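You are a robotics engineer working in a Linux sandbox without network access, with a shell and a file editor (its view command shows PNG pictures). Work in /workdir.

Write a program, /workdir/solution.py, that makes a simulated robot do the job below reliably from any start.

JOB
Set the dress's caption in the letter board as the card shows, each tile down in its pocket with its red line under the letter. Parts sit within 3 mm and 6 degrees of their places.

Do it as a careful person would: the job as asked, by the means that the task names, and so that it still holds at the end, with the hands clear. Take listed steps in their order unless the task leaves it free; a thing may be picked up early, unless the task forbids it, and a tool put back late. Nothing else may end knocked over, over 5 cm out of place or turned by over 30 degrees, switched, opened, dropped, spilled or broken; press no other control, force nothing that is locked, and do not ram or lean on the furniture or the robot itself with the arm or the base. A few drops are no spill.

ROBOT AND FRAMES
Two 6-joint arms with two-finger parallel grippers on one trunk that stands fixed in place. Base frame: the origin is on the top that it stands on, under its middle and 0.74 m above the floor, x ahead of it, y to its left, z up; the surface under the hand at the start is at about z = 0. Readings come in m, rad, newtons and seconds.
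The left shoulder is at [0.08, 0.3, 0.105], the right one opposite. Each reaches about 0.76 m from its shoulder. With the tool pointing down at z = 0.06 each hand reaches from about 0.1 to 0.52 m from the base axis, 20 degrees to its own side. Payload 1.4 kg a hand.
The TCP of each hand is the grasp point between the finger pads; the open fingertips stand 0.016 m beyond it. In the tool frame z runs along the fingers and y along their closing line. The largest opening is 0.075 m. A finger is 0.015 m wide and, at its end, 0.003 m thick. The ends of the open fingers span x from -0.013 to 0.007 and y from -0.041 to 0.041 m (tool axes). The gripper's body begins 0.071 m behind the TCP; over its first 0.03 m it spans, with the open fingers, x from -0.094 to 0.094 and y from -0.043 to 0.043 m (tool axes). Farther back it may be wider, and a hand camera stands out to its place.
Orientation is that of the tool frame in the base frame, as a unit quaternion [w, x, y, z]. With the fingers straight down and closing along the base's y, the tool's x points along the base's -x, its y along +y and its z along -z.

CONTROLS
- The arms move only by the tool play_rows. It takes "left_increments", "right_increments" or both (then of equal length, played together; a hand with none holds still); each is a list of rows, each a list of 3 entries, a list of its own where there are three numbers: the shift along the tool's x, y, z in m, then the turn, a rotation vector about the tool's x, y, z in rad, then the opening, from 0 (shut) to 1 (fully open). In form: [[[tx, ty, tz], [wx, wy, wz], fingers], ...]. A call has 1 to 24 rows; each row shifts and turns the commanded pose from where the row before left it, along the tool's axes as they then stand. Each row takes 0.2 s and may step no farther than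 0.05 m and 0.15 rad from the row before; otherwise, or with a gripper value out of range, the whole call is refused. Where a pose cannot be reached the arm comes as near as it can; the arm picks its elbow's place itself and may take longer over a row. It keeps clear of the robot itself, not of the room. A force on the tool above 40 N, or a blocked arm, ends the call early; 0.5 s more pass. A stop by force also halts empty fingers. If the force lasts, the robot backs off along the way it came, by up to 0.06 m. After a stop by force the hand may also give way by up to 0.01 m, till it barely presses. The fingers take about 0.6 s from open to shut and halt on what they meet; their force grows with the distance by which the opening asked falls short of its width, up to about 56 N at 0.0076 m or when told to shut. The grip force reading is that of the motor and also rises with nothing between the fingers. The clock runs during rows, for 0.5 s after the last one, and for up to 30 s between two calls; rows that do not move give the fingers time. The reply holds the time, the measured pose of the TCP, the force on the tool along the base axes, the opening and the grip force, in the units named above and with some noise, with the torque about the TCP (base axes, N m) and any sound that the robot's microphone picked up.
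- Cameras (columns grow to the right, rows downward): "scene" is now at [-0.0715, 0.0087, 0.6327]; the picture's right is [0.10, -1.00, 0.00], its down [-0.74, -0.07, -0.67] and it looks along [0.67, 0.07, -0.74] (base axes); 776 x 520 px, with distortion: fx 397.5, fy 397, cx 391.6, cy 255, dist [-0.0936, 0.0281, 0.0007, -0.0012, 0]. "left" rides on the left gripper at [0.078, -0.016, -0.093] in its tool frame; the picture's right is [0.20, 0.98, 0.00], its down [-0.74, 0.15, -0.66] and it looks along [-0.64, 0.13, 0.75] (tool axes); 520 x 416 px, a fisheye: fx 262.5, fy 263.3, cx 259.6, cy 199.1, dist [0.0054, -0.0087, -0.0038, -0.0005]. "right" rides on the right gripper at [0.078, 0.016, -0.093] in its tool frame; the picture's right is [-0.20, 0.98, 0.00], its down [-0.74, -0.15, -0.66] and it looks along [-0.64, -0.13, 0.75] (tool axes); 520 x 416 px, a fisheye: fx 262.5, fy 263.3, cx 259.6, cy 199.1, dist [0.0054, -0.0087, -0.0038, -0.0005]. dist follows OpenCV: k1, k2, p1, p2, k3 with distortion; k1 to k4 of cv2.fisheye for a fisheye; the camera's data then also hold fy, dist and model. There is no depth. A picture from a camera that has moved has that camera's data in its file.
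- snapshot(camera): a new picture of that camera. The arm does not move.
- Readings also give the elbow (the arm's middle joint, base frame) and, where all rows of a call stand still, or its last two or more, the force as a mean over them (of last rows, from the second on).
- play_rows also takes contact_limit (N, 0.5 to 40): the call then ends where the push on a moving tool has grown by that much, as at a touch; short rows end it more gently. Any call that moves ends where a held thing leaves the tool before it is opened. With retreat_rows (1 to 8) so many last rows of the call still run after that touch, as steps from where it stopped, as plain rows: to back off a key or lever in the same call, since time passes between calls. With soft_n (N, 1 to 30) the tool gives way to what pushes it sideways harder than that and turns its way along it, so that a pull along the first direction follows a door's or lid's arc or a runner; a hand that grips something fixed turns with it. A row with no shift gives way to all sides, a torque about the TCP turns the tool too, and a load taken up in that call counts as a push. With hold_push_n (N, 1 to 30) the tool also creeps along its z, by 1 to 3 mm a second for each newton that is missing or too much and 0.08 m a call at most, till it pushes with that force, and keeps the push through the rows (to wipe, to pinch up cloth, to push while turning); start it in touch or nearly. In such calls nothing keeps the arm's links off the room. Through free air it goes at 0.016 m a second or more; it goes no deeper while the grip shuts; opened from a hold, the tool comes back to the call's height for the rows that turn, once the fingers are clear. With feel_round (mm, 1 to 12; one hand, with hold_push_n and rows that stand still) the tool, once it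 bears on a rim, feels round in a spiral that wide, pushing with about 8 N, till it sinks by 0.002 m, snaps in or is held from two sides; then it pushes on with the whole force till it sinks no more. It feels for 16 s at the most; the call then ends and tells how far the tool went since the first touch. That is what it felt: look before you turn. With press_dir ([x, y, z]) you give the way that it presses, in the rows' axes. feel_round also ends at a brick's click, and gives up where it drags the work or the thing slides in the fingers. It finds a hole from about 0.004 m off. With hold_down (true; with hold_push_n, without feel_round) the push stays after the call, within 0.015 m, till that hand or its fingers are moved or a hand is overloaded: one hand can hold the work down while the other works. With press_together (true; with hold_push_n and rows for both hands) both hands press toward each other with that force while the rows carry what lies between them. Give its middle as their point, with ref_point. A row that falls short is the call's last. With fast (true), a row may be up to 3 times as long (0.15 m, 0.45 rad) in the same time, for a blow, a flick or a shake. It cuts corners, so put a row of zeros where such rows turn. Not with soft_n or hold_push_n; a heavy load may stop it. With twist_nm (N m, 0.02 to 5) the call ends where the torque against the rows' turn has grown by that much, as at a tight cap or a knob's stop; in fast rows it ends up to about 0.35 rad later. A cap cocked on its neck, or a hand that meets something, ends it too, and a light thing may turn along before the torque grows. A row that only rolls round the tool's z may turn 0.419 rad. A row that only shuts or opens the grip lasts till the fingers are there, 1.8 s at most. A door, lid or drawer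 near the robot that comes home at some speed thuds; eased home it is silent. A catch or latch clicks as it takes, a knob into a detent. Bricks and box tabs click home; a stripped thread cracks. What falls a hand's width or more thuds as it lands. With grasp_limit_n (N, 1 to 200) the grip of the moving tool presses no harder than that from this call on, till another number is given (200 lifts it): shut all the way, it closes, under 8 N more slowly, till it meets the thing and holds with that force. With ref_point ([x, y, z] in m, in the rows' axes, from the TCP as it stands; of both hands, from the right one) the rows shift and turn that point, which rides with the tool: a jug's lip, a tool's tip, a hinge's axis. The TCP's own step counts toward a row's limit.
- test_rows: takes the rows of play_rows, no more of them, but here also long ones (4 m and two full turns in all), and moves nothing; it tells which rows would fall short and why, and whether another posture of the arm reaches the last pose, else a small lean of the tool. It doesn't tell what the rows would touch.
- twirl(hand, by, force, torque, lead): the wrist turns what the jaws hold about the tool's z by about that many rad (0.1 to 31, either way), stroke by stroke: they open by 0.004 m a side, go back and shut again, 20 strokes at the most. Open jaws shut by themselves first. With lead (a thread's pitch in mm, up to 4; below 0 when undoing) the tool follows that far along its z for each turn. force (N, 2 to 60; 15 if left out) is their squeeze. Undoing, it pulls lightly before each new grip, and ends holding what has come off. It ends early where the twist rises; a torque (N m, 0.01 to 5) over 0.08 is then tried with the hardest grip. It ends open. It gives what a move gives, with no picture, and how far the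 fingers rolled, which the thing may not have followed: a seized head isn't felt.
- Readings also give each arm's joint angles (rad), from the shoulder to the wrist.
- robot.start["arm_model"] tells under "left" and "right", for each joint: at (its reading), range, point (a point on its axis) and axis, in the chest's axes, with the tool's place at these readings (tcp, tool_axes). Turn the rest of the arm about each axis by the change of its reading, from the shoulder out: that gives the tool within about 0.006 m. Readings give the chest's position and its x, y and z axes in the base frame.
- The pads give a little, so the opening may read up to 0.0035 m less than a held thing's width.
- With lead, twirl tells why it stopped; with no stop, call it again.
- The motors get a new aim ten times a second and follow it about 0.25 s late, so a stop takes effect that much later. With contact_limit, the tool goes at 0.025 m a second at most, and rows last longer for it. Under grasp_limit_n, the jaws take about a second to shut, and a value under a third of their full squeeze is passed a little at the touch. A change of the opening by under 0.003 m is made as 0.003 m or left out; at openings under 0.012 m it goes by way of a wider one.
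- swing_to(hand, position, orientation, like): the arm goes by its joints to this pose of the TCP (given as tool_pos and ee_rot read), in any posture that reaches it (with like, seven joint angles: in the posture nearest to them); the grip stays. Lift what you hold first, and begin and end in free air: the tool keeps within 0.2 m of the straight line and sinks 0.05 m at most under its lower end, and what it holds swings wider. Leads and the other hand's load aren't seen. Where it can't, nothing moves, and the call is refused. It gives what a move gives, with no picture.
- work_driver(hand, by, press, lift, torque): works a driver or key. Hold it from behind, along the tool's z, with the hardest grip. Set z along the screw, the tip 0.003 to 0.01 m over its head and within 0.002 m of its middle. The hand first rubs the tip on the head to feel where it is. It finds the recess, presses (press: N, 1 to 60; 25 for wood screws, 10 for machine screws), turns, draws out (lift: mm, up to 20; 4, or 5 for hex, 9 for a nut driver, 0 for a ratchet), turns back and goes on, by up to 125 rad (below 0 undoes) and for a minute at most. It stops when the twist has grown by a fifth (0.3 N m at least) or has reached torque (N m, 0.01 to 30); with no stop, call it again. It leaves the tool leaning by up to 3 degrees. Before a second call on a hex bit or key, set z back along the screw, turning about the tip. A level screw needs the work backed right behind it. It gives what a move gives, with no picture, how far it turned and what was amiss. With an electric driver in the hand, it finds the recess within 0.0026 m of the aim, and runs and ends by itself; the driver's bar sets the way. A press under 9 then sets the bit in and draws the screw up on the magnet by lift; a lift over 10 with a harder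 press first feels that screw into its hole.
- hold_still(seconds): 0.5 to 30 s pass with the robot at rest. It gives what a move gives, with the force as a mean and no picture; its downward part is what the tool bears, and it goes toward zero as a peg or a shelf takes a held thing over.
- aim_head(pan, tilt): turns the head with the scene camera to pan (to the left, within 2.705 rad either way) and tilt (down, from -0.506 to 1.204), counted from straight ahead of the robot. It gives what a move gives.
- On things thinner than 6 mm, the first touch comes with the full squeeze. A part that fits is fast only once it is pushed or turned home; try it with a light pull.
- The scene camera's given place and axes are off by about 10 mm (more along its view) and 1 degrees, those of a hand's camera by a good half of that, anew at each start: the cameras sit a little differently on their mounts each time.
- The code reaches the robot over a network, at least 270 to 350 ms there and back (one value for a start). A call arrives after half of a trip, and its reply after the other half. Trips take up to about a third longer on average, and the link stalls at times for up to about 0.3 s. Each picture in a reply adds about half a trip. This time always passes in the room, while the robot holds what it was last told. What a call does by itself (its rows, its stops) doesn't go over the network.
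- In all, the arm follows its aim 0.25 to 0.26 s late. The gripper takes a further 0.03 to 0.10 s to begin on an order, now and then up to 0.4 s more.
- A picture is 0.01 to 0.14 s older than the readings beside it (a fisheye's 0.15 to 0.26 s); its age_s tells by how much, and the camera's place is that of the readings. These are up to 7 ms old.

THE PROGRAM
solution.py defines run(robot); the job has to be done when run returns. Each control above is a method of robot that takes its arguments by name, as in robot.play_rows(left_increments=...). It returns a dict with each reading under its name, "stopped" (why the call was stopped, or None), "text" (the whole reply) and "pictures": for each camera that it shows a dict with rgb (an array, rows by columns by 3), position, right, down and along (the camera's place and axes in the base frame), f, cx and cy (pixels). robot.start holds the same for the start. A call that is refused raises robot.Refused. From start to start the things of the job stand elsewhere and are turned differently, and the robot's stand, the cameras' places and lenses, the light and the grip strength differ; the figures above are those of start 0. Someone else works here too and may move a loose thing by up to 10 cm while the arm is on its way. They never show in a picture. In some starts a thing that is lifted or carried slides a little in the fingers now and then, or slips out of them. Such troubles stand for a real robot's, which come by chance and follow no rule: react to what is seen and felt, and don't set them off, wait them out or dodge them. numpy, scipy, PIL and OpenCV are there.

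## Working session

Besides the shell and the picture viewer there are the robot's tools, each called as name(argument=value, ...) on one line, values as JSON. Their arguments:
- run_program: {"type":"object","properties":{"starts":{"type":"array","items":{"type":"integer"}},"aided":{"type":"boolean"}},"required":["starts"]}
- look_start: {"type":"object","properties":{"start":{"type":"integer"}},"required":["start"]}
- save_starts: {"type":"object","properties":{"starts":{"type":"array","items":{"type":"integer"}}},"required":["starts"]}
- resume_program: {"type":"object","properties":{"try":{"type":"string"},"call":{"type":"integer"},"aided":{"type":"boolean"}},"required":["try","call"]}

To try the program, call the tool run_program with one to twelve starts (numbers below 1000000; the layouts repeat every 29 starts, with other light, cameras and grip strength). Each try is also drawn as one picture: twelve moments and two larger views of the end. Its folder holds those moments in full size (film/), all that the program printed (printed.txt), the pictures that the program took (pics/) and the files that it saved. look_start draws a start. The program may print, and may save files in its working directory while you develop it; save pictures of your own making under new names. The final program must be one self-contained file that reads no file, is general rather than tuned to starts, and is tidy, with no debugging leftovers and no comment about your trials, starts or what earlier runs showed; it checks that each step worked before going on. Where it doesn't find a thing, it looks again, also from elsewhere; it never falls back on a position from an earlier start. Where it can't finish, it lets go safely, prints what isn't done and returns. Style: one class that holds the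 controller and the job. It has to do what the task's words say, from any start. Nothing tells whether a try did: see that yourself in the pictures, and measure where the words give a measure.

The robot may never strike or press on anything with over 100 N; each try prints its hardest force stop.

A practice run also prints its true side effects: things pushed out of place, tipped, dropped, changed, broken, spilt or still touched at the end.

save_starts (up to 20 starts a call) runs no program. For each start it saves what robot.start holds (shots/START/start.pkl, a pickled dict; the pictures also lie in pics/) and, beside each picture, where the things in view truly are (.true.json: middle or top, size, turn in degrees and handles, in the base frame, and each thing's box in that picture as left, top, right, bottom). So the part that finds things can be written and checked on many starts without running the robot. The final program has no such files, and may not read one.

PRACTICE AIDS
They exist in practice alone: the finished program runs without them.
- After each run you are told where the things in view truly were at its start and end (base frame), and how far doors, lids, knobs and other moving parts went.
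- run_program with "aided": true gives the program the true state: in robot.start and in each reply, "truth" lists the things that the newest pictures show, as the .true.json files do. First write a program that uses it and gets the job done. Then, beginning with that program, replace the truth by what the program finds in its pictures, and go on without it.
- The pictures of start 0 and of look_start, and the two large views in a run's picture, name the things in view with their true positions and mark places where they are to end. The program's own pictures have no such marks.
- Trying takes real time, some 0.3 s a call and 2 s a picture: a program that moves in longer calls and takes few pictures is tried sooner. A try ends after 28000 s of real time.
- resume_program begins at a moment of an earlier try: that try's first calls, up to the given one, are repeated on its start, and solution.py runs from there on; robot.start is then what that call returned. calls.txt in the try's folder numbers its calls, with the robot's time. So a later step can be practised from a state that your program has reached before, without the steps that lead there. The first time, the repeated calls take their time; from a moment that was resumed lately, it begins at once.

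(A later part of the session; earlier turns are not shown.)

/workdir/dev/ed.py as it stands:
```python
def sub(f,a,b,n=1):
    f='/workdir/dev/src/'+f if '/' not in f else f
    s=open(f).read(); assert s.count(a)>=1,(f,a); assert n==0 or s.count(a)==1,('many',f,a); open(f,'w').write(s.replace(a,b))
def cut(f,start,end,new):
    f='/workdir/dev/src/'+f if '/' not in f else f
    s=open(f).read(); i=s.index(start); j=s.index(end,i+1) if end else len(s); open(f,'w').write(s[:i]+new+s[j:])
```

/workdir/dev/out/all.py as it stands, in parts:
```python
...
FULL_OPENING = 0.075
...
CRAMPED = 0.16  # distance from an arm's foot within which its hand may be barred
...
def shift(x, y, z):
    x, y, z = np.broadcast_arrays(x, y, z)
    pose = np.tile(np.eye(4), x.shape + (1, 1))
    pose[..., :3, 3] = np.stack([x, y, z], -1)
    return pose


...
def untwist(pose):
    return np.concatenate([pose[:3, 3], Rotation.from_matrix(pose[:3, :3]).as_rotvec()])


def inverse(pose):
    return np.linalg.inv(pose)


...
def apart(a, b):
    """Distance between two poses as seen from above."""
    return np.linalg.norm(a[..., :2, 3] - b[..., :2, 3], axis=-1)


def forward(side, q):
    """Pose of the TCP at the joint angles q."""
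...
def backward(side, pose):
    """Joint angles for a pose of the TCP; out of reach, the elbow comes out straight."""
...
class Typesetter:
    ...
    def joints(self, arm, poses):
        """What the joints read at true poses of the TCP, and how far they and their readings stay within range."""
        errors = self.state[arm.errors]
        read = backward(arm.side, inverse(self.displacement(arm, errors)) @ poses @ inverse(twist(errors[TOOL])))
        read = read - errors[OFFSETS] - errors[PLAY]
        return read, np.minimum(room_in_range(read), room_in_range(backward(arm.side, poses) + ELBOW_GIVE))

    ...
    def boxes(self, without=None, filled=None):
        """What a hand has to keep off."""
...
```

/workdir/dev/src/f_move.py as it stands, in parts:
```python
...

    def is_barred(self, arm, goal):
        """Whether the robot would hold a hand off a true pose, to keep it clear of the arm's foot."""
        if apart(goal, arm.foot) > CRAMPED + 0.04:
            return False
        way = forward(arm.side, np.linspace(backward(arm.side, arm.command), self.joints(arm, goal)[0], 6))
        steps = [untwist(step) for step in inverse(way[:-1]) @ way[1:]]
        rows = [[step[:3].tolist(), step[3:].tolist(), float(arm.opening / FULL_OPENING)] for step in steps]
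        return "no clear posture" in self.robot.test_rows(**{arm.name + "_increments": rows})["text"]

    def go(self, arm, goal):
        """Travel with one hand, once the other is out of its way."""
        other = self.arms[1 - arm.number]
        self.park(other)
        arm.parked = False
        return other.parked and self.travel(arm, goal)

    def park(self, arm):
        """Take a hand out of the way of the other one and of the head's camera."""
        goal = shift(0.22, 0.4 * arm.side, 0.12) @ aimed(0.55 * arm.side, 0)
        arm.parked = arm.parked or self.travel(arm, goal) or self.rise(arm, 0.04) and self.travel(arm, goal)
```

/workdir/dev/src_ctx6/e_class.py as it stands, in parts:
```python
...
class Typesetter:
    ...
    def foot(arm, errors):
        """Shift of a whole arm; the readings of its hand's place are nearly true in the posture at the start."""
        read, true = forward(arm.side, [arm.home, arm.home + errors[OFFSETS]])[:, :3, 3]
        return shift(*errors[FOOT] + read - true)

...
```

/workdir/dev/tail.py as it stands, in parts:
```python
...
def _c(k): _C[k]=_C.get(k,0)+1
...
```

```bash
cd /workdir/dev; cat src/h_job.py
```

```text
    # ------------------------------------------------------------ handling tiles

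    def holds(self, arm):
        return 0.014 < arm.width < 0.056

    def pick(self, plan):
        """Take up a tile; False if it is not as planned or does not come."""
        arm, tile, planned = plan.arm, plan.tile, plan.tile.pose
        grasp, width = self.grasps.pose[plan.grasp], self.grasps.width[plan.grasp]
        arm.opening = min(width + 0.02, FULL_OPENING)
        approach = self.above(arm, planned @ grasp, CARRY_HEIGHT)
        if self.is_barred(arm, planned @ grasp) or self.is_barred(arm, approach) or not self.go(arm, approach):
            self.blame(tile.failed, plan)
            return False
        self.note_tiles(self.look(arm))
        self.adopt_seated()
        openings = np.minimum(width + np.array([0.02, 0.016, 0.012, 0.008]), FULL_OPENING)
        room = clearance(np.array([tile.pose @ grasp] * 4), self.body(arm, openings), self.boxes(tile))
        moved = untwist(inverse(planned) @ tile.pose)
        if (self.board_lost or not any(other is tile for other in self.tiles) or room.max() < -0.003
                or np.abs(moved).max() > 0.2 or np.abs(moved[:3]).max() > 0.012):
            self.blame(tile.failed, plan, 0.2)
            return False
        arm.opening = openings[np.argmax(room > min(room.max() - 0.0005, 0.004))]
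        if self.straddle(arm, tile, grasp) and self.grab(arm, tile):
            return True
        self.blame(tile.failed, plan)
        self.rise(arm, CARRY_HEIGHT)
        self.note_tiles(self.look(arm))
        return False

    def straddle(self, arm, tile, grasp):
        """Bring the open fingers down on both sides of a tile, by sight as long as its face shows."""
        sigma = LYING if tile.pose[2, 3] < 0.006 else PERCHED
        for lift in (0.018, 0, 0, 0):
            if not self.nudge(arm, shift(0, 0, lift) @ tile.pose @ grasp, 0.002):
                return False
            view = self.look(arm)
            fit = follow_tile(view, tile.pose, view.hidden, 0.6 * sigma, tile.printed, -1 if lift else 0.004)
            if fit.found:
                tile.pose = fit.pose
            elif lift or not fit.faceless:
                return False
            miss = np.abs(tile.pose @ grasp - self.tool(arm))[:3, 3]
            if np.all(miss < [0.0025, 0.0025, 0.0018]):
                break
        return miss.max() < 0.004

    def grab(self, arm, tile):
        """Shut the fingers on a tile and lift it."""
        grip, opening = inverse(self.tool(arm)) @ tile.pose, arm.opening
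        self.set_fingers(arm, 0)
        if not self.holds(arm):
            self.set_fingers(arm, opening)
            return False
        self.tiles = [other for other in self.tiles if other is not tile]
        arm.tile, arm.grip = tile, squared(grip)
        self.rise(arm, max(CARRY_HEIGHT - tile.pose[2, 3], 0.025))
        return self.watch(arm)

    def watch(self, arm):
        """Look how the held tile sits in the fingers, and where the board is; False if the tile is gone."""
        across = np.abs(arm.grip[1, :3]) > 0.7
        sigma = np.concatenate([np.where(across, 0.0005, 0.0015), np.where(across, 0.03, 0.007)])
        view = self.look(arm)
        pose = self.tool(arm) @ squared(arm.grip)
        fit = follow_tile(view, pose, self.tiles_before(view, pose), sigma, arm.tile.printed, BOARD_TOP + 0.001)
        if fit.found:
            arm.grip = inverse(self.tool(arm)) @ fit.pose
        else:
            self.rest()
        if self.holds(arm):
            return True
        arm.tile.pose = self.tool(arm) @ arm.grip
        self.lose(arm.tile)
        arm.tile = None
        self.note_tiles(self.look(arm))
        return False

    def carry(self, arm, pose):
        """Take the held tile to just over a pose; False if it did not get there."""
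        arrived = self.go(arm, self.above(arm, pose @ inverse(arm.grip), CARRY_HEIGHT - pose[2, 3]))
        return self.watch(arm) and arrived

    def let_go(self, arm, gap):
        """Open the fingers a little and draw them off the tile."""
        tile, arm.tile = arm.tile, None
        tile.pose = self.tool(arm) @ arm.grip
        self.set_fingers(arm, np.abs(arm.grip[1, :3]) @ TILE + 2 * gap)
        self.rise(arm, CARRY_HEIGHT)
        return tile

    def put_down(self, arm, wish):
        """Put the held tile on a free place of the table, as near as may be to the pose wished."""
        place, tried = wish, []
        for _ in range(4):
            places = self.free_places(None)
            poses = places @ inverse(arm.grip)
            costs = np.linalg.norm(places - wish, axis=1) @ [0.1, 0.1, 0, 1] + 0.1 * self.reach_cost(arm, poses)
            costs += sum(apart(places, old) < 0.02 for old in tried)
            order = np.argsort(costs)[:200]
            room = clearance(poses[order], self.body(arm, arm.width + 0.012), self.boxes())
            place = places[order[np.argmin(costs[order] + 100 * np.maximum(0.002 - room, 0))]]
            tried.append(place)
            arrived = self.carry(arm, place)
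            if not arm.tile:
                return
            self.note_tiles(arm.view)
            if arrived and all(distance_to(box, place[None, :3, 3])[0] > 0.028 for box in self.boxes()):
                break
        else:
            place = levelled(self.tool(arm) @ arm.grip)
        self.glide(arm, shift(0, 0, [0.018, 0.006, 0, -0.004, -0.002]) @ place @ inverse(arm.grip))
        tile = self.let_go(arm, 0.006)
        tile.pose, tile.failed = levelled(tile.pose), 0.3 * tile.failed
        self.tiles.append(tile)
        self.note_tiles(self.look(arm))

    def rake_tile(self, plan):
        """Lay the shut fingers over a tile's far edge and draw it nearer."""
        arm, tile, planned = plan.arm, plan.tile, plan.tile.pose
        arm.opening = 0
        self.hauls.append(plan.touch)
        if not self.go(arm, self.above(arm, plan.touch, 0.045)):
            return
        for _ in range(2):
            view = self.look(arm)
            fit = follow_tile(view, tile.pose, view.hidden, LYING, tile.printed)
            if not fit.found or apart(fit.pose, planned) > 0.02 or self.board_lost:
                self.rise(arm, 0.02)
                break
            tile.pose, touch = fit.pose, shift(*(fit.pose - planned)[:3, 3]) @ plan.touch
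            self.nudge(arm, shift(0, 0, 0.018) @ touch, 0.002)
        else:
            self.haul(arm, touch, plan.way, 0)
        self.lose(tile)
        self.note_tiles(self.look(arm))

    def pull_board(self, plan):
        """Hook the shut fingertips into an empty pocket and pull the board nearer."""
        arm, before = plan.arm, self.board()
        touch = inverse(self.seat(plan.pocket)) @ plan.touch
        arm.opening = 0
        self.hauls.append(plan.touch)
        if self.go(arm, self.above(arm, plan.touch, 0.045)) and self.look(arm).board:
            self.nudge(arm, self.seat(plan.pocket) @ shift(0, 0, 0.014) @ touch, 0.002)
            self.look(arm)
            if not self.board_lost:
                self.haul(arm, self.seat(plan.pocket) @ touch, plan.way, 0.013)
        self.look_from_head()
        self.pulled += max(apart(before, self.board()), 0.007)

    def insertion_fits(self, arm, pocket):
        """Whether the tile can go into a pocket as it now sits in the fingers."""
        poses = shift(0, 0, [0.002, 0.012]) @ self.seat(pocket) @ inverse(arm.grip)
        return (pocket in self.pockets_for(arm.tile) and self.joints(arm, poses)[1].min() > 0.005
                and clearance(poses, self.body(arm, arm.width), self.boxes()).min() > -0.0005)

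    def offset_from(self, pocket, pose):
        """Where a tile is from its seat: the shift and turn, with the height of its highest lower corner."""
        relative = inverse(self.seat(pocket)) @ pose
        offset = untwist(relative)
        offset[2] = apply(relative, box_corners(TILE)[::2])[:, 2].max()
        return offset

    def align(self, arm, pocket):
        """Bring the held tile just over its pocket; False if the tile or the board gets away."""
        self.board_vouched = False
        self.glide(arm, [self.seat(pocket) @ shift(0, 0, 0.022) @ inverse(arm.grip)])
        for _ in range(4):
            goal = self.seat(pocket) @ shift(0, 0, BOARD_TOP - POCKET_FLOOR + 0.004) @ inverse(arm.grip)
            followed = self.nudge(arm, goal)
            if not self.watch(arm) or self.board_lost or not followed:
                return False
            offset = self.offset_from(pocket, self.tool(arm) @ arm.grip)
            if np.abs(offset[:2]).max() < 0.001 and np.abs(offset[3:]).max() < 0.04:
                break
        return np.abs(offset[:2]).max() < 0.004

    def press_in(self, arm, pocket):
        """Lower the held tile, circling a little so that it finds the pocket; False if it stays on the rim.

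        The camera judges distance worst along its line of sight, so further goes aim nearer and farther.
        """
        beat, aim = np.arange(17), np.zeros(2)
        depth = np.interp(beat, (0, 1, 3, 10, 14, 16), (0.009, 0.006, 0.002, -0.001, -0.006, -0.002))
        circle = 0.002 * np.interp(beat, (2, 6, 10, 15), (0, 1, 1, 0)) * [np.cos(1.3 * beat), np.sin(1.3 * beat)]
        sight = (inverse(arm.grip) @ arm.mount)[:2, 3]
        for bias in np.outer([0, 0, 0.003, -0.003, 0.0055], sight / np.linalg.norm(sight)):
            way = shift(*circle + (aim + bias)[:, None], depth)
            followed = self.glide(arm, self.seat(pocket) @ way @ inverse(arm.grip))
            if not self.watch(arm) or not followed:
                return False
            offset = self.offset_from(pocket, self.tool(arm) @ arm.grip)
            if offset[2] < 0.0045 and np.abs(offset[:2]).max() < 0.007:
                return True
            if self.board_lost:
                return False
            aim = np.clip(aim + 0.7 * (bias - offset[:2]), -0.003, 0.003)
        return False

    def insert(self, arm, pocket):
        """Set the held tile in a pocket; it stays in the hand if it will not go in."""
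        for _ in range(4):
            if self.board_lost:
                self.look_from_head()
            if not arm.tile or not self.insertion_fits(arm, pocket):
                return
            if not self.carry(arm, self.seat(pocket)) or self.board_lost or not self.insertion_fits(arm, pocket):
                continue
            if self.align(arm, pocket) and self.press_in(arm, pocket):
                self.filled[pocket] = self.let_go(arm, 0.003)
                self.check_pocket(pocket, self.look(arm))
                return
            self.rise(arm, CARRY_HEIGHT - POCKET_FLOOR)

    def is_seated(self, pocket, pose):
        return np.all(np.abs(self.offset_from(pocket, pose)) < [0.0028, 0.0028, 0.004, 0.1, 0.1, 0.1])

    def check_pocket(self, pocket, view):
        """Strike a pocket off the filled ones if a picture shows that its tile is not down in it."""
        tile, seat = self.filled[pocket], self.seat(pocket)
        if not view.board or not self.shows_tile(view, seat, 0.3, 0.25, 5):
            return
        hidden = view.hidden | self.tiles_before(view, seat)
        for printed in (None, tile.printed):
            fit = follow_tile(view, seat, hidden, SEATED, printed, BOARD_TOP + 0.001)
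            if (fit.found if printed is tile.printed else fit.clear) and self.is_seated(pocket, fit.pose):
                return
        del self.filled[pocket]
        tile.pose, self.order = fit.pose, None
        self.tiles.append(tile)
        self.note_tiles(view)

    # ------------------------------------------------------------ the job

    def pockets_for(self, tile):
        """The open pockets in which the card shows a tile's glyph."""
        least = max(max(tile.scores.values()) - 0.025, LEGIBLE - 0.05)
        return [pocket for pocket, score in tile.scores.items() if score > least and pocket not in self.filled]

    def all_found(self):
        """Whether a loose tile is known for each open pocket."""
        fits = np.array([[pocket in self.pockets_for(tile) for tile in self.tiles] for pocket in self.glyphs])
        return fits[linear_sum_assignment(fits, maximize=True)].sum() + len(self.filled) == len(self.glyphs)

    def adopt_seated(self):
        """Count the loose tiles that are down in a right pocket as set."""
        for tile in list(self.tiles):
            for pocket in self.pockets_for(tile):
                if self.is_seated(pocket, tile.pose):
                    self.filled[pocket] = tile
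                    self.tiles = [other for other in self.tiles if other is not tile]

    def is_awkward(self, tile):
        """Whether a tile lies on something, or will be hard to pick up once the board is full."""
        return tile.pose[2, 3] > 0.008 or self.pick_costs(tile, self.glyphs).min() > AWKWARD

    def next_plan(self):
        """The next move: what lies awkwardly is fetched first, then the pockets are filled."""
        open_pockets = set(self.glyphs) - set(self.filled)
        if self.pulled < 0.025 and any(np.min(
                [self.reach_cost(arm, self.seat(pocket) @ self.grasps.pose) for arm in self.arms]
                + self.grasps.to_insert + self.failed[pocket]) > REMOTE for pocket in open_pockets):
            plan = self.plan_pull()
            if plan.cost < 3:
                return plan
        for tile in filter(self.is_awkward, self.tiles):
            plan = self.plan_fetch(tile)
            if plan.cost < 9:
                return plan
        if self.order is None:
            self.order = self.pocket_order()
        for pocket in self.order:
            plans = [self.plan_tile(tile, pocket) for tile in self.tiles if pocket in self.pockets_for(tile)]
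            plan = min(plans, key=lambda plan: plan.cost, default=None)
            if plan and plan.cost < 12:
                return plan
        rakes = (self.plan_rake(tile) for tile in self.tiles if self.pockets_for(tile) and tile.pose[2, 3] < 0.008)
        return next((plan for plan in rakes if plan.cost < 5), None)

    def move_tile(self, plan):
        """Take a tile to its pocket, or to a place on the table."""
        arm = plan.arm
        if not self.pick(plan):
            return
        if plan.pocket is not None:
            self.insert(arm, plan.pocket)
            if plan.pocket not in self.filled:
                self.blame(self.failed[plan.pocket], plan, 0.6)
        if arm.tile:
            self.put_down(arm, plan.place)

    def inspect(self):
        """Look at all the set tiles once more."""
        faces = apply(self.board(), np.column_stack([POCKETS, np.full(len(POCKETS), POCKET_FLOOR + TILE[2])]))
        for view in self.tour(faces, np.isin(np.arange(len(POCKETS)), list(self.filled)), 0.24):
            for pocket in list(self.filled):
                if self.shows_tile(view, self.seat(pocket), 0.26, 0.4, 25):
                    self.check_pocket(pocket, view)

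    def set_caption(self):
        for arm in self.arms:
            self.stay(arm)
        self.look_from_head()
        for arm in self.arms:
            self.calibrate(arm)
        searches = 0
        for _ in range(5 * len(self.glyphs)):
            if self.board_lost:
                self.look_from_head()
            self.survey(self.all_found)
            self.adopt_seated()
            if len(self.filled) == len(self.glyphs):
                self.inspect()
                if len(self.filled) == len(self.glyphs):
                    return
            elif plan := self.next_plan():
                plan.act(plan)
            elif searches < 2:
                searches += 1
                self.unseen[:] = True
                self.survey(lambda: False)
            else:
                return

    def run(self):
        try:
            self.set_caption()
        except (RuntimeError, self.robot.Refused) as trouble:
            print("Stopped:", trouble)
        for arm in self.arms:
            self.mishaps = 0
            with suppress(RuntimeError, self.robot.Refused):
                if arm.tile:
                    self.put_down(arm, levelled(self.tool(arm) @ arm.grip))
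                self.park(arm)
        for pocket in sorted(set(self.glyphs) - set(self.filled)):
            print(f"Not done: no tile is set in row {pocket // 7 + 1}, place {pocket % 7 + 1}.")


def run(robot):
    Typesetter(robot).run()
```

```bash
cd /workdir/dev; cat src/d_find.py
```

```text
# ---------------------------------------------------------------- finding things

def green_outlines(view):
    """Hulls of the large dark green patches in a picture, for several ideas of green."""
    image = blurred(view.image, 1)
    for least in (0.15, 0.22, 0.3, 0.1):
        mask = ((greenness(image) > least) & (image.mean(-1) < 100)).astype(np.uint8)
        for mask in (mask, cv2.morphologyEx(mask, cv2.MORPH_OPEN, np.ones((3, 3)))):
            contours = cv2.findContours(mask, cv2.RETR_LIST, cv2.CHAIN_APPROX_NONE)[0]
            hulls = sorted(map(cv2.convexHull, contours), key=cv2.contourArea, reverse=True)
            yield from (hull[:, 0] for hull in hulls[:6] if cv2.contourArea(hull) > 1500)


def find_board(view, model, hidden):
    """Fit of the board, wherever it lies in a picture from the head, or None."""
    best = None
    for hull in green_outlines(view):
        centre, size, angle = cv2.minAreaRect(on_plane(view, hull, BOARD_TOP).astype(np.float32))
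        if np.abs(np.sort(size)[::-1] / (2 * BOARD_HALF) - 1).max() > 0.3:
            continue
        for flip in (0, np.pi):
            guess = flat(*centre, np.radians(angle) + flip + np.pi / 2 * (size[0] < size[1]))
            fit = search_model(view, guess, model, [0.015, 0.015, 0.015, 0.015, 0.015, 0.02], 4, hidden)
            if best is None or fit.count > best.count:
                best = fit
        if best.share > 0.75:
            break
    return best if best and best.share > 0.5 and board_agrees(view, best.pose, hidden) else None


def board_agrees(view, pose, hidden):
    """Whether the board ends where pose says; a fit can be off by a whole pocket."""
    eye = (inverse(pose) @ view.pose)[:3, 3]
    points, normals = rectangle(BOARD_HALF, (20, 20), 0.9)
    facing = ((eye[:2] - points) * normals).sum(1) > 0
    outer, *inner = (pixels_of(view, pose, np.column_stack([points + out * normals, BOARD_TOP * ~(facing & (out > 0))]))
                     for out in (0.01, -0.002, -0.022))
    visible = np.linalg.norm(inner[0] - outer, axis=1) > 3
    for pixels in (inner[0], outer):
        visible &= in_picture(view, pixels, 4) & (sample(hidden, pixels) == 0)
    wrong = sample(view.image, np.array(inner))[..., 0].min(0) > 0.7 * sample(view.image, outer)[:, 0]
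    wrong, visible = ((flags & visible).reshape(4, 20).sum(1) for flags in (wrong, visible))
    return not np.any((visible >= 6) & (wrong > 0.65 * visible))


def find_card(view):
    """Pose of the card in a picture from the head, or None."""
    points, normals = rectangle(PANEL_HALF, (30, 30), 0.9)
    edges = level_edges(points, 0, -normals, DARKER)
    corners = np.array([[-1, 1, 0], [1, 1, 0], [1, -1, 0], [-1, -1, 0]]) * np.append(PANEL_HALF, 0)
    for hull in green_outlines(view):
        way = rays(view, hull)[:, :2]
        quad = np.array([way[np.argmax(way @ corner)] for corner in [(-1, -1), (1, -1), (1, 1), (-1, 1)]])
        solved, rotation, place = cv2.solvePnP(corners, quad, np.eye(3), None, flags=cv2.SOLVEPNP_IPPE)
        if not solved or not np.isfinite(rotation).all():
            continue
        guess = view.pose @ twist(np.concatenate([place, rotation])[:, 0])
        fit = fit_model(view, guess, lambda eye: edges, [0.02] * 3 + [0.1] * 3, (8, 5, 3, 2))
        foot = apply(fit.pose, corners[2:])[:, 2]
        whole = in_picture(view, pixels_of(view, fit.pose, corners), 8).all()
        if whole and fit.share > 0.75 and 0.7 < lean_of(fit.pose) < 1.5 and np.abs(foot).max() < 0.1:
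            return fit.pose
    return None


def read_glyph(view, pose, z=TILE[2], scale=1.0):
    """The ink on a tile's face above its red line, as a picture with two pixels to the millimetre."""
    points = face_grid([0.013, 0.013], 0.0005, z) + [0, 0.003, 0]
    points[..., :2] *= scale
    face = sample(view.image, pixels_of(view, pose, points)).mean(-1)
    return np.clip(1 - face / np.percentile(face, 85), 0, 1)


def read_card(view, pose):
    """The glyph for each pocket that the card shows filled; pockets with the same letter share one."""
    glyphs = {}
    for pocket, centre in enumerate(CELLS):
        cell = pose @ shift(*centre, 0)
        face = sample(view.image, pixels_of(view, cell, face_grid([0.02, 0.026], 0.002)))
        if np.percentile(face.mean(-1), 75) > 90:
            glyph = read_glyph(view, cell, 0, CELL_SCALE)
            glyphs[pocket] = next((twin for twin in glyphs.values() if likeness(glyph, twin) > SAME_LETTER), glyph)
    return glyphs


def likeness(a, b):
    """Correlation of two glyphs at the best of some small shifts and stretches."""
    a, stretched = blurred(a, 1.6), (cv2.resize(b, size) for size in product((48, 52, 56), repeat=2))
    return max(cv2.matchTemplate(np.pad(blurred(b, 1.6), 8), a, cv2.TM_CCOEFF_NORMED).max() for b in stretched)


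def red_lines(view, hidden):
    """Pixels of each red patch in a picture."""
    red = redness(blurred(view.image, 0.7)) * (hidden == 0)
    labels, _ = ndimage.label(red > 0.16, np.ones((3, 3)))
    for label, window in enumerate(ndimage.find_objects(labels), 1):
        patch = red[window] * (labels[window] == label)
        rows, columns = np.nonzero(patch > 0.5 * patch.max())
        if patch.max() > 0.22 and 5 <= len(rows) < 4000:
            yield np.column_stack([columns + window[1].start, rows + window[0].start])


def learn_print(view, pose):
    """What is printed on a tile: the ink at points of its face, and the edges of its glyph."""
    points = face_grid(TILE[:2] / 2 - 0.001, 0.00025, TILE[2])
    face = sample(view.image, pixels_of(view, pose, points))[..., 1] + 1
    ink = 1 - face / blurred(cv2.dilate(face, np.ones((33, 33))), 12)
    glyph = (ink > 0.55 * np.percentile(ink, 95)) & (points[..., 1] > BAR_Y + 0.003)
    glyph[:4] = glyph[:, :4] = glyph[:, -4:] = False
    contours = cv2.findContours(glyph.astype(np.uint8), cv2.RETR_LIST, cv2.CHAIN_APPROX_NONE)[0]
    columns, rows = np.concatenate([np.zeros((0, 1, 2), int), *contours])[::12, 0].T
    ink = blurred(ink, 2)
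    down, right = (slope[rows, columns] for slope in np.gradient(ink))
    inward = np.column_stack([right, -down]) / (np.hypot(right, down)[:, None] + 1e-9)
    edges = level_edges(points[rows, columns, :2], TILE[2], inward, DARKER)
    points = points[3::7, 3::7].reshape(-1, 3)
    x, y = 50 * points[:, :2].T
    shading = np.linalg.qr(np.column_stack([x ** 0, x, y, x * x, x * y, y * y]))[0]
    return Record(points=points, ink=ink[3::7, 3::7].ravel(), shading=shading, edges=edges)


def print_match(view, poses, printed):
    """Correlation of a tile's print with what a picture shows of its face, apart from shading."""
    seen = -np.log(sample(view.image[..., 1], pixels_of(view, poses, printed.points)) + 15)
    seen, ink = (values - values @ printed.shading @ printed.shading.T for values in (seen, printed.ink))
    return seen @ ink / (np.linalg.norm(seen, axis=-1) * np.linalg.norm(ink) + 1e-9)


def seek_print(view, pose, printed, sigma):
    """The pose near a given one at which a picture best shows a tile's print."""
    random = np.random.default_rng(0)
    steps = np.concatenate([np.zeros((1, 6)), random.normal(0, 1.3, (300, 6))])
    for _ in range(4):
        poses = pose @ shift(0, 0, TILE[2]) @ twist(steps * sigma) @ shift(0, 0, -TILE[2])
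        order = np.argsort(0.006 * (steps ** 2).sum(1) - print_match(view, poses, printed))[:14]
        steps = np.concatenate([steps[order[:4]], steps[order[0]] + random.multivariate_normal(
            np.zeros(6), 0.5 * np.cov(steps[order].T), 120)])
    return poses[order[0]]


def side_is_plain(view, pose, hidden, lowest):
    """Whether a picture shows one even colour where a tile at pose turns a side to the camera."""
    eye = (inverse(pose) @ view.pose)[:3, 3]
    out = np.sign(eye) * (np.arange(3) == np.argmax(np.abs(eye[:2])))
    points = TILE * [out / 2 + out[[1, 0, 2]] * along + [0, 0, height]
                     for along, height in product(np.linspace(-0.3, 0.3, 7), np.linspace(0.15, 0.85, 7))]
    pixels = pixels_of(view, pose, points[points[:, 2] > min(lowest + 0.002 - pose[2, 3], TILE[2] / 2)])
    levels = sample(view.image, pixels).mean(-1)[sample(hidden, pixels) == 0]
    return len(levels) == 0 or np.percentile(levels, 10) > 0.6 * np.percentile(levels, 90)


def fit_tile(view, pose, hidden, sigma, printed=None, lowest=-1.0):
    """Refine the pose of a tile by its edges above the lowest height, and by its print if that is known."""
    def model(eye):
        edges = tile_edges(eye)
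        edges = edges[apply(pose, edges[:, :3])[:, 2] > lowest]
        return np.concatenate([edges, printed.edges]) if by_print else edges

    eye = (inverse(pose) @ view.pose)[:3, 3]
    by_print = printed is not None and shows_face(eye)
    start = seek_print(view, pose, printed, sigma) if by_print else pose
    radii = (3, 2, 2) if by_print or np.linalg.norm(eye) > 0.2 else (6, 4, 3, 2)
    fit = fit_model(view, pose, model, sigma, radii, hidden, (0, 0, TILE[2]), start)
    if by_print:
        match = print_match(view, fit.pose[None], printed)[0]
    else:
        match = shows_face(eye) or side_is_plain(view, fit.pose, hidden, lowest)
    fit.found = fit.share > 0.45 and fit.count > 12 and match > 0.55
    fit.clear = fit.share > 0.7 and fit.count > 20 and match > 0.8
    fit.faceless = not shows_face(eye)
    return fit


def follow_tile(view, pose, hidden, sigma, printed, lowest=-1.0):
    """Fit of a tile where it is expected or, if it fits much better there, somewhat farther off.

    Low among other things, a tile whose face does not show is too easily mistaken to be sought farther off.
    """
    best = first = fit_tile(view, pose, hidden, sigma, printed, lowest)
    low = lowest > 0 and pose[2, 3] < POCKET_FLOOR + TILE[2]
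    for step in np.random.default_rng(0).normal(0, 3 * sigma, (14, 6)):
        if best.clear or first.faceless and low:
            break
        fit = fit_tile(view, pose @ twist(step), hidden, 2 * sigma, printed, lowest)
        trusted = (fit.clear if first.faceless and first.found else fit.found) and not (fit.faceless and low)
        if trusted and fit.count > max(1.2 * first.count * first.found, best.count * best.found):
            best = fit
    return best


def tile_at_line(view, pixels, height, hidden):
    """Fit of the tile that lies face up at a height and has its red line at these pixels."""
    points = on_plane(view, pixels, height + TILE[2])
    spread, axes = np.linalg.eigh(np.cov(points.T))
    if not 0.5 < np.sqrt(3 * spread[1]) / BAR_HALF[0] < 1.6:
        return None
    yaw = np.arctan2(axes[1, 1], axes[0, 1])
    guesses = [flat(*points.mean(0), yaw + flip, height) @ shift(0, -BAR_Y, 0) for flip in (0, np.pi)]
    fits = [fit_tile(view, guess, hidden, PERCHED if height else LYING) for guess in guesses]
    return max(fits, key=lambda fit: fit.share)
```

```bash
cd /workdir/dev; cat tail.py; cat tf.sh; cat sm.sh; ls -d ../tries/* 2>/dev/null | tail -5; ls .. | head -30
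```

```text
# ======== practice-only logging
import pickle as _pk, time as _tm, traceback as _tb
_CAP=2000
_LOG=[]; _MV=[]; _J=[None]; _T=[]; _N=[0]; _NAMES=dict(zip([0,1,2,3,4,5,7,8,9,10,11,14,15,16,18,19,20],'VELVETDRESS£55U26')); _C={}; _W=[_tm.time()]
class _Cap(BaseException): pass
def _f(a,k=1e3): return np.array2string(np.asarray(a,float)*k,precision=1,floatmode='fixed',suppress_small=True,max_line_width=200)
def _mm(v): return _f(np.r_[v[:3]*1e3,np.degrees(v[3:])],1)
def _p(*a): _T.append(f'{_N[0]:4d} '+' '.join(map(str,a)))
def _c(k): _C[k]=_C.get(k,0)+1
class _Robot:
    def __init__(s,r): s.r=r; s.start=r.start; s.Refused=r.Refused; s.last=r.start
    def __getattr__(s,n):
        def f(**k):
            if _N[0]>_CAP or _tm.time()-_W[0]>5400: raise _Cap()
            try: rep=getattr(s.r,n)(**k)
            except s.Refused as e: _p('REFUSED',n,str(e)[:150]); _c('refused'); raise
            _N[0]+=1; s.last=rep
            if n=='hold_still': _c('rest')
            if n=='play_rows':
                a=[a for a in _J[0].arms if a.name+'_increments' in k][0]
                _MV.append(dict(call=_N[0],arm=a.name,rows=k[a.name+'_increments'],t=rep['t'],q=rep[a.name+'_joint angles'],pos=rep[a.name+'_tool_pos'],cmd=a.command,force=rep[a.name+'_ft_force'],w=rep[a.name+'_gripper_width'],gf=rep[a.name+'_gripper_force'],text=rep['text'][:500] if rep['stopped'] or np.linalg.norm(a.command[:3,3]-rep[a.name+'_tool_pos'])>.012 else ''))
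            if rep.get('stopped'): _p('STOPPED',rep['stopped'][:120]); _c('stop')
            for l in rep.get('text','').split('\n'):
                if 'short' in l or 'sound' in l or 'thud' in l: _p('TEXT',l[:200]); _c('text')
            return rep
        return f
def _wrap(name,before=None,after=None):
    old=getattr(Typesetter,name)
    def new(s,*a,**k):
        x=before(s,*a,**k) if before else None
        r=old(s,*a,**k)
        if after: after(s,r,x,*a,**k)
        return r
    setattr(Typesetter,name,new)
def _nm(t): return _NAMES.get(max(t.scores,key=t.scores.get),'?')
def _gr(s,k): G=s.grasps; return f'q{G.quarter[k]} tilt{np.degrees(np.arccos(-G.pose[k,2,2]))*np.sign(-G.pose[k][2,0]):.0f} inc{np.degrees(np.arcsin(G.pose[k,2,1])):.0f} w{G.width[k]*1e3:.0f}'
_FIT=[None]; _sm=search_model
def search_model(*a,**k):
    _FIT[0]=r=_sm(*a,**k); return r
_FT=[None]; _ft=follow_tile
def follow_tile(view,pose,*a,**k):
    _FT[0]=r=_ft(view,pose,*a,**k); _LOG[-1].setdefault('fits',[]).append(r.pose)
    _p('    tile','clear' if r.clear else 'found' if r.found else 'NOTFOUND',f'{r.share:.2f} {r.count}',_mm(untwist(inverse(pose)@r.pose))); r.found or _c('unfit'); return r
def _pre_look(s,arm): _FIT[0]=None
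def _look(s,v,x,arm):
    f=_FIT[0]
    _LOG.append(dict(call=_N[0],arm=arm.name,pose=v.pose,tool=s.tool(arm),board=s.board(),seen=v.board,grip=arm.grip if arm.tile else None,filled=set(s.filled),width=arm.width,mount=arm.mount,read=arm.read,told=v.told,tiles=[t.pose for t in s.tiles],card=s.card_pose(),state=s.state.copy(),gains=arm.gains))
    _p('  look',arm.name[0],'board',bool(v.board),'LOST'*bool(s.board_lost),f and f'{f.share:.2f} {f.count}',_mm(f.offset) if f and f.count else '')
_wrap('look',_pre_look,_look)
_wrap('look_from_head',None,lambda s,r,x:(_c('head'),_p('HEAD board',_f(s.state[BOARD]*[1e3,1e3,57.3],1),len(s.glyphs))))
_wrap('calibrate',None,lambda s,r,x,arm:_p('CAL',arm.name,_f(s.state[arm.errors][:6],57.3),_f(s.state[arm.errors][FOOT]),_f(s.state[arm.errors][TOOL]),'tiles',len(s.tiles)))
_wrap('survey',lambda s,w:_N[0],lambda s,r,x,w:_N[0]>x and (_c('survey'),_p('SURVEY',_N[0]-x,len(s.tiles),'of',len(s.glyphs)-len(s.filled),' '.join(f'{_nm(t)}:{max(t.scores.values()):.2f}({t.pose[0,3]*1e3:.0f},{t.pose[1,3]*1e3:.0f},{t.pose[2,3]*1e3:.0f})' for t in s.tiles))))
_wrap('pick',lambda s,p:_p('PICK',_nm(p.tile),_f(p.tile.pose[:3,3]),p.arm.name,_gr(s,p.grasp),'->',p.pocket if p.pocket is not None else _f(p.place[:2,3]),f'cost {p.cost:.1f}'),lambda s,r,x,p:(_c('pick' if r else 'nopick'),_p(' picked',r,p.arm.width,_mm(untwist(s.grasps.pose[p.grasp]@p.arm.grip)) if r else '')))
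_wrap('rake_tile',lambda s,p:(_c('drag'),_p('DRAG',_nm(p.tile),_f(p.tile.pose[:3,3]),p.arm.name,_f(p.way),f'tilt {np.degrees(np.arccos(-p.touch[2,2])):.0f} cost {p.cost:.1f}')),lambda s,r,x,p:_p('DRAGGED',_f(p.tile.pose[:3,3]),any(t is p.tile for t in s.tiles)))
_wrap('pull_board',lambda s,p:(_c('pull'),_p('PULL',p.pocket,p.arm.name,f'cost {p.cost:.1f}')),lambda s,r,x,p:_p('PULLED',_f(s.pulled)))
_wrap('glide',None,lambda s,r,x,arm,poses,*a,**k:'lag' in k and _p('   haul',_f(s.tool(arm)[:3,3]),'lead',_f(arm.command[:3,3]-arm.read[:3,3])))
_wrap('insert',None,lambda s,r,x,arm,p:(_c('in' if p in s.filled else 'notin'),_p('INSERT',p,p in s.filled)))
_wrap('press_in',None,lambda s,r,x,arm,p:(r or _c('nopress'),_p(' press',r)))
_wrap('align',None,lambda s,r,x,arm,p:(r or _c('noalign'),_p(' align',r)))
_wrap('put_down',None,lambda s,r,x,*a:(_c('down'),_p('PUT DOWN')))
_wrap('inspect',None,lambda s,r,x:(_c('inspect'),_p('INSPECTED',len(s.filled))))
_wrap('lose',None,lambda s,r,x,t:(_c('lose'),_p('LOSE',_nm(t),_f(t.pose[:3,3]))))
_wrap('note_mishap',lambda s:(_c('mishap'),_p('MISHAP')))
_wrap('watch',None,lambda s,r,x,arm:_LOG[-1].update(grip=arm.grip) if r else (_c('drop'),_p('DROPPED')))
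_wrap('is_barred',None,lambda s,r,x,arm,g:r and (_c('barred'),_p('BARRED')))
_wrap('travel',None,lambda s,r,x,arm,g:r or (_c('nogo'),_p('TRAVEL FAILED',arm.name,_f(g[:3,3]),_mm(untwist(inverse(g)@s.tool(arm))))))
_wrap('nudge',lambda s,*a:_N[0],lambda s,r,x,arm,g,*a:_p('   nudge',_N[0]-x,_f(s.tool(arm)[:3,3]-g[:3,3]),'lead',_f(arm.command[:3,3]-arm.read[:3,3])))
_wrap('check_pocket',lambda s,p,v:_FT.__setitem__(0,None),lambda s,r,x,p,v:(p in s.filled or _c('unset'),_p('  CHECK',p,'skipped' if _FT[0] is None else 'ok' if p in s.filled else 'BAD')))
_of=Typesetter.offset_from
def _off(s,p,pose):
    r=_of(s,p,pose)
    if abs(r[:2]).max()<.02: _p('    offset',_mm(r))
    return r
Typesetter.offset_from=_off
def run(robot):
    J=_J[0]=Typesetter(_Robot(robot)); t=_tm.process_time(); _W[0]=_tm.time()
    try: J.run()
    except _Cap: print('CAPPED')
    finally:
        print('filled',len(J.filled),'calls',_N[0],'cpu',round(_tm.process_time()-t),'wall',round(_tm.time()-_W[0]),_C)
        open('trace.txt','w').write('\n'.join(_T)+'\n'); _pk.dump(_LOG,open('log.pkl','wb')); _pk.dump(_MV,open('moves.pkl','wb'))
t () 
{ 
    awk -v a=$2 -v b=$3 '$1>=a && $1<=b' ../runs/$1/trace.txt | grep -vE "nudge|False None" | sed -E 's/ +/ /g' | cut -c1-${4:-110}
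}
#!/bin/bash
grep -E "PICK|DRAG|PULL|picked False|INSERT .* False|STOPPED|MISHAP|TRAVEL|LOSE|HEAD|SURVEY|BAD|DROP|TEXT|REFUSED|BARRED|SLIP|CAL|press False|align False" /workdir/runs/$1/trace.txt | sed -E 's/\.[0-9]([] ])/\1/g; s/ +/ /g; s/ inc-?0 / /; s/ w3[08]//' | cut -c1-${2:-110}
__pycache__
dev
pics
runs
shots
solution.py
start0
```

```bash
cd /workdir; ls runs | tail -14; grep -h -E "TEXT|REFUSED" runs/03[0-3]*/trace.txt 2>/dev/null | sed -E 's/^ *[0-9]+ //' | cut -c1-220 | sort | uniq -c | sort -rn | head -30
```

```text
029_start54
030_start54
031_start53
032_start0
033_start118
033_start132
033_start135
033_start157
033_start66
033_start80
033_start82
033_start83
033_start91
033_start92
      2 REFUSED swing_to it found no way there; nothing moved
      1 TEXT left hand would fall short: row 5 (row 5: the arm would meet the robot's body; short by 0.025 m and 0.017 rad; no clear posture reaches the last pose from here; it does with the tool turned by [-0.105
      1 TEXT left hand would fall short: row 5 (row 5: the arm would meet the other arm; short by 0.047 m and 0.367 rad; another posture of the arm reaches the last pose)
      1 TEXT left hand would fall short: row 5 (row 5: the arm would meet the other arm; short by 0.045 m and 0.332 rad; no clear posture reaches the last pose from here; it does with the tool turned by [0.244, 0.
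      1 TEXT left hand would fall short: row 5 (row 5: the arm would meet the other arm; short by 0.043 m and 0.367 rad; another posture of the arm reaches the last pose)
      1 TEXT left hand out of reach, approached as far as the arm can: row 4 (row 4: the arm would meet the robot's body; short by 0.005 m and 0.0 rad)
      1 TEXT left hand out of reach, approached as far as the arm can: row 3 (row 3: the arm would meet the robot's body; short by 0.009 m and 0.0 rad)
      1 TEXT left hand out of reach, approached as far as the arm can: row 2 (row 2: the arm would meet the robot's body; short by 0.009 m and 0.0 rad)
      1 TEXT left hand out of reach, approached as far as the arm can: row 2 (row 2: the arm would meet the robot's body; short by 0.006 m and 0.0 rad)
      1 TEXT left hand out of reach, approached as far as the arm can: row 17 (row 17: the arm would meet the robot's body; short by 0.004 m and 0.017 rad)
```

```bash
cd /workdir/dev; . ./tf.sh; t 033_start80 238 262 170; echo; t 033_start83 204 222 170
```

```text
 239 look l board True 0.82 84 [-0.6 0.2 -0.2 0.0 0.0 -0.1]
 239 tile clear 0.77 46 [ 0.2 -0.1 -0.8 -0.1 1.3 0.0]
 239 offset [ 0.2 -0.1 -0.5 -0.1 1.3 0.0]
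 239 CHECK 14 ok
 239 INSERT 14 True
 239 PICK R [205.4 322.2 0.1] left q3 tilt-15 inc0 w30 -> 8 cost 1.4
 245 TEXT left hand out of reach, approached as far as the arm can: row 17 (row 17: the arm would meet the robot's body; short by 0.004 m and 0.017 rad)
 245 REFUSED swing_to it found no way there; nothing moved
 246 look l board False None 
 247 TEXT left hand out of reach, approached as far as the arm can: row 4 (row 4: the arm would meet the robot's body; short by 0.005 m and 0.0 rad)
 248 TEXT left hand out of reach, approached as far as the arm can: row 2 (row 2: the arm would meet the robot's body; short by 0.006 m and 0.0 rad)
 249 look l board False None 
 249 tile clear 0.87 96 [ 0.7 -0.4 0.1 0.0 0.0 -0.1]
 252 look l board False 0.38 67 [-10.3 -1.8 -1.7 -0.2 0.2 1.4]
 252 tile clear 0.83 83 [ 0.1 -0.7 0.7 -0.0 0.0 0.7]
 255 look l board False None 
 255 tile clear 0.74 81 [-0.0 0.6 -0.5 0.7 0.1 0.1]
 255 picked True 0.0294 [-0.0 -0.6 -0.3 0.8 0.1 0.1]
 259 MISHAP
 259 TRAVEL FAILED left [514.7 12.5 73.1] [-49.4 71.2 -21.9 0.4 -6.6 42.1]
 260 look l board True 0.97 300 [ 0.7 0.4 -0.1 0.0 -0.0 -0.2]
 260 tile clear 0.75 83 [-0.3 0.3 1.2 0.1 0.1 0.1]

 209 look l board True 0.73 166 [-0.6 -2.5 0.2 0.4 0.2 -0.3]
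 210 TEXT left hand out of reach, approached as far as the arm can: row 3 (row 3: the arm would meet the robot's body; short by 0.009 m and 0.0 rad)
 212 look l board True 0.69 133 [ 0.0 -1.1 0.5 0.1 0.0 0.1]
 212 tile clear 0.83 85 [-0.0 0.4 0.3 -0.0 0.0 0.0]
 213 TEXT left hand out of reach, approached as far as the arm can: row 2 (row 2: the arm would meet the robot's body; short by 0.009 m and 0.0 rad)
 213 REFUSED swing_to it found no way there; nothing moved
 213 MISHAP
 215 MISHAP
 216 look l board True 0.77 202 [-0.6 0.2 -0.1 0.1 0.1 -0.0]
 216 picked False 0.0541 
 216 PICK T [157.8 228.0 -1.4] left q1 tilt-30 inc0 w30 -> 5 cost 1.3
 222 look l board False None 
```

```bash
cd /workdir/dev; cat > e81.py <<'EOF'
from ed import *
cut('src/f_move.py','    def is_barred(self, arm, goal):','    def go(self, arm, goal):','''    def is_barred(self, arm, goal, margin):
        """Whether the robot would hold a hand off a true pose, or off one that much nearer to the arm's foot."""
        distance = apart(goal, arm.foot)
        if distance > CRAMPED + 0.04:
            return False
        goal = shift(*(arm.foot - goal)[:2, 3] * margin / distance, 0) @ goal
        way = forward(arm.side, np.linspace(backward(arm.side, arm.command), self.joints(arm, goal)[0], 6))
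        steps = [untwist(step) for step in inverse(way[:-1]) @ way[1:]]
        rows = [[step[:3].tolist(), step[3:].tolist(), float(arm.opening / FULL_OPENING)] for step in steps]
        short, _, reason = self.robot.test_rows(**{arm.name + "_increments": rows})["text"].partition("(")
        return str(len(rows)) in short and "body" in reason

''')
sub('src/h_job.py','''        if self.is_barred(arm, planned @ grasp) or self.is_barred(arm, approach) or not self.go(arm, approach):
''','''        margin = 0.01 / (1 + tile.failed.max())
        self.park(self.arms[1 - arm.number])
        if any(self.is_barred(arm, pose, margin) for pose in (planned @ grasp, approach)) or not self.go(arm, approach):
''')
sub('src/h_job.py','self.boxes()).min() > -0.0005)','self.boxes()).min() > -0.0012)')
sub('tail.py',"lambda s,r,x,arm,g:r and (_c('barred')","lambda s,r,x,arm,g,m:r and (_c('barred')")
EOF
cat ed.py; python e81.py; ./build.sh; awk 'length>120{print FILENAME":"FNR": "length}' src/*.py; python - <<'EOF'
import pickle,glob
print(sorted({s%29 for s in [66,80,82,83,91,92,118,132,135,157]}))
EOF
```

```text
def sub(f,a,b,n=1):
    f='/workdir/dev/src/'+f if '/' not in f else f
    s=open(f).read(); assert s.count(a)>=1,(f,a); assert n==0 or s.count(a)==1,('many',f,a); open(f,'w').write(s.replace(a,b))
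def cut(f,start,end,new):
    f='/workdir/dev/src/'+f if '/' not in f else f
    s=open(f).read(); i=s.index(start); j=s.index(end,i+1) if end else len(s); open(f,'w').write(s[:i]+new+s[j:])
1785 ../solution.py
src/e_class.py:71: 123
src/e_class.py:227: 121
src/g_see.py:25: 123
src/g_see.py:193: 121
[2, 4, 5, 8, 12, 16, 19, 22, 24, 25]Traceback (most recent call last):
  File "/workdir/dev/e81.py", line 21, in <module>
    sub('tail.py',"lambda s,r,x,arm,g:r and (_c('barred')","lambda s,r,x,arm,g,m:r and (_c('barred')")
    ~~~^^^^^^^^^^^^^^^^^^^^^^^^^^^^^^^^^^^^^^^^^^^^^^^^^^^^^^^^^^^^^^^^^^^^^^^^^^^^^^^^^^^^^^^^^^^^^^^
  File "/workdir/dev/ed.py", line 3, in sub
    s=open(f).read(); assert s.count(a)>=1,(f,a); assert n==0 or s.count(a)==1,('many',f,a); open(f,'w').write(s.replace(a,b))
      ~~~~^^^
FileNotFoundError: [Errno 2] No such file or directory: '/workdir/dev/src/tail.py'
```

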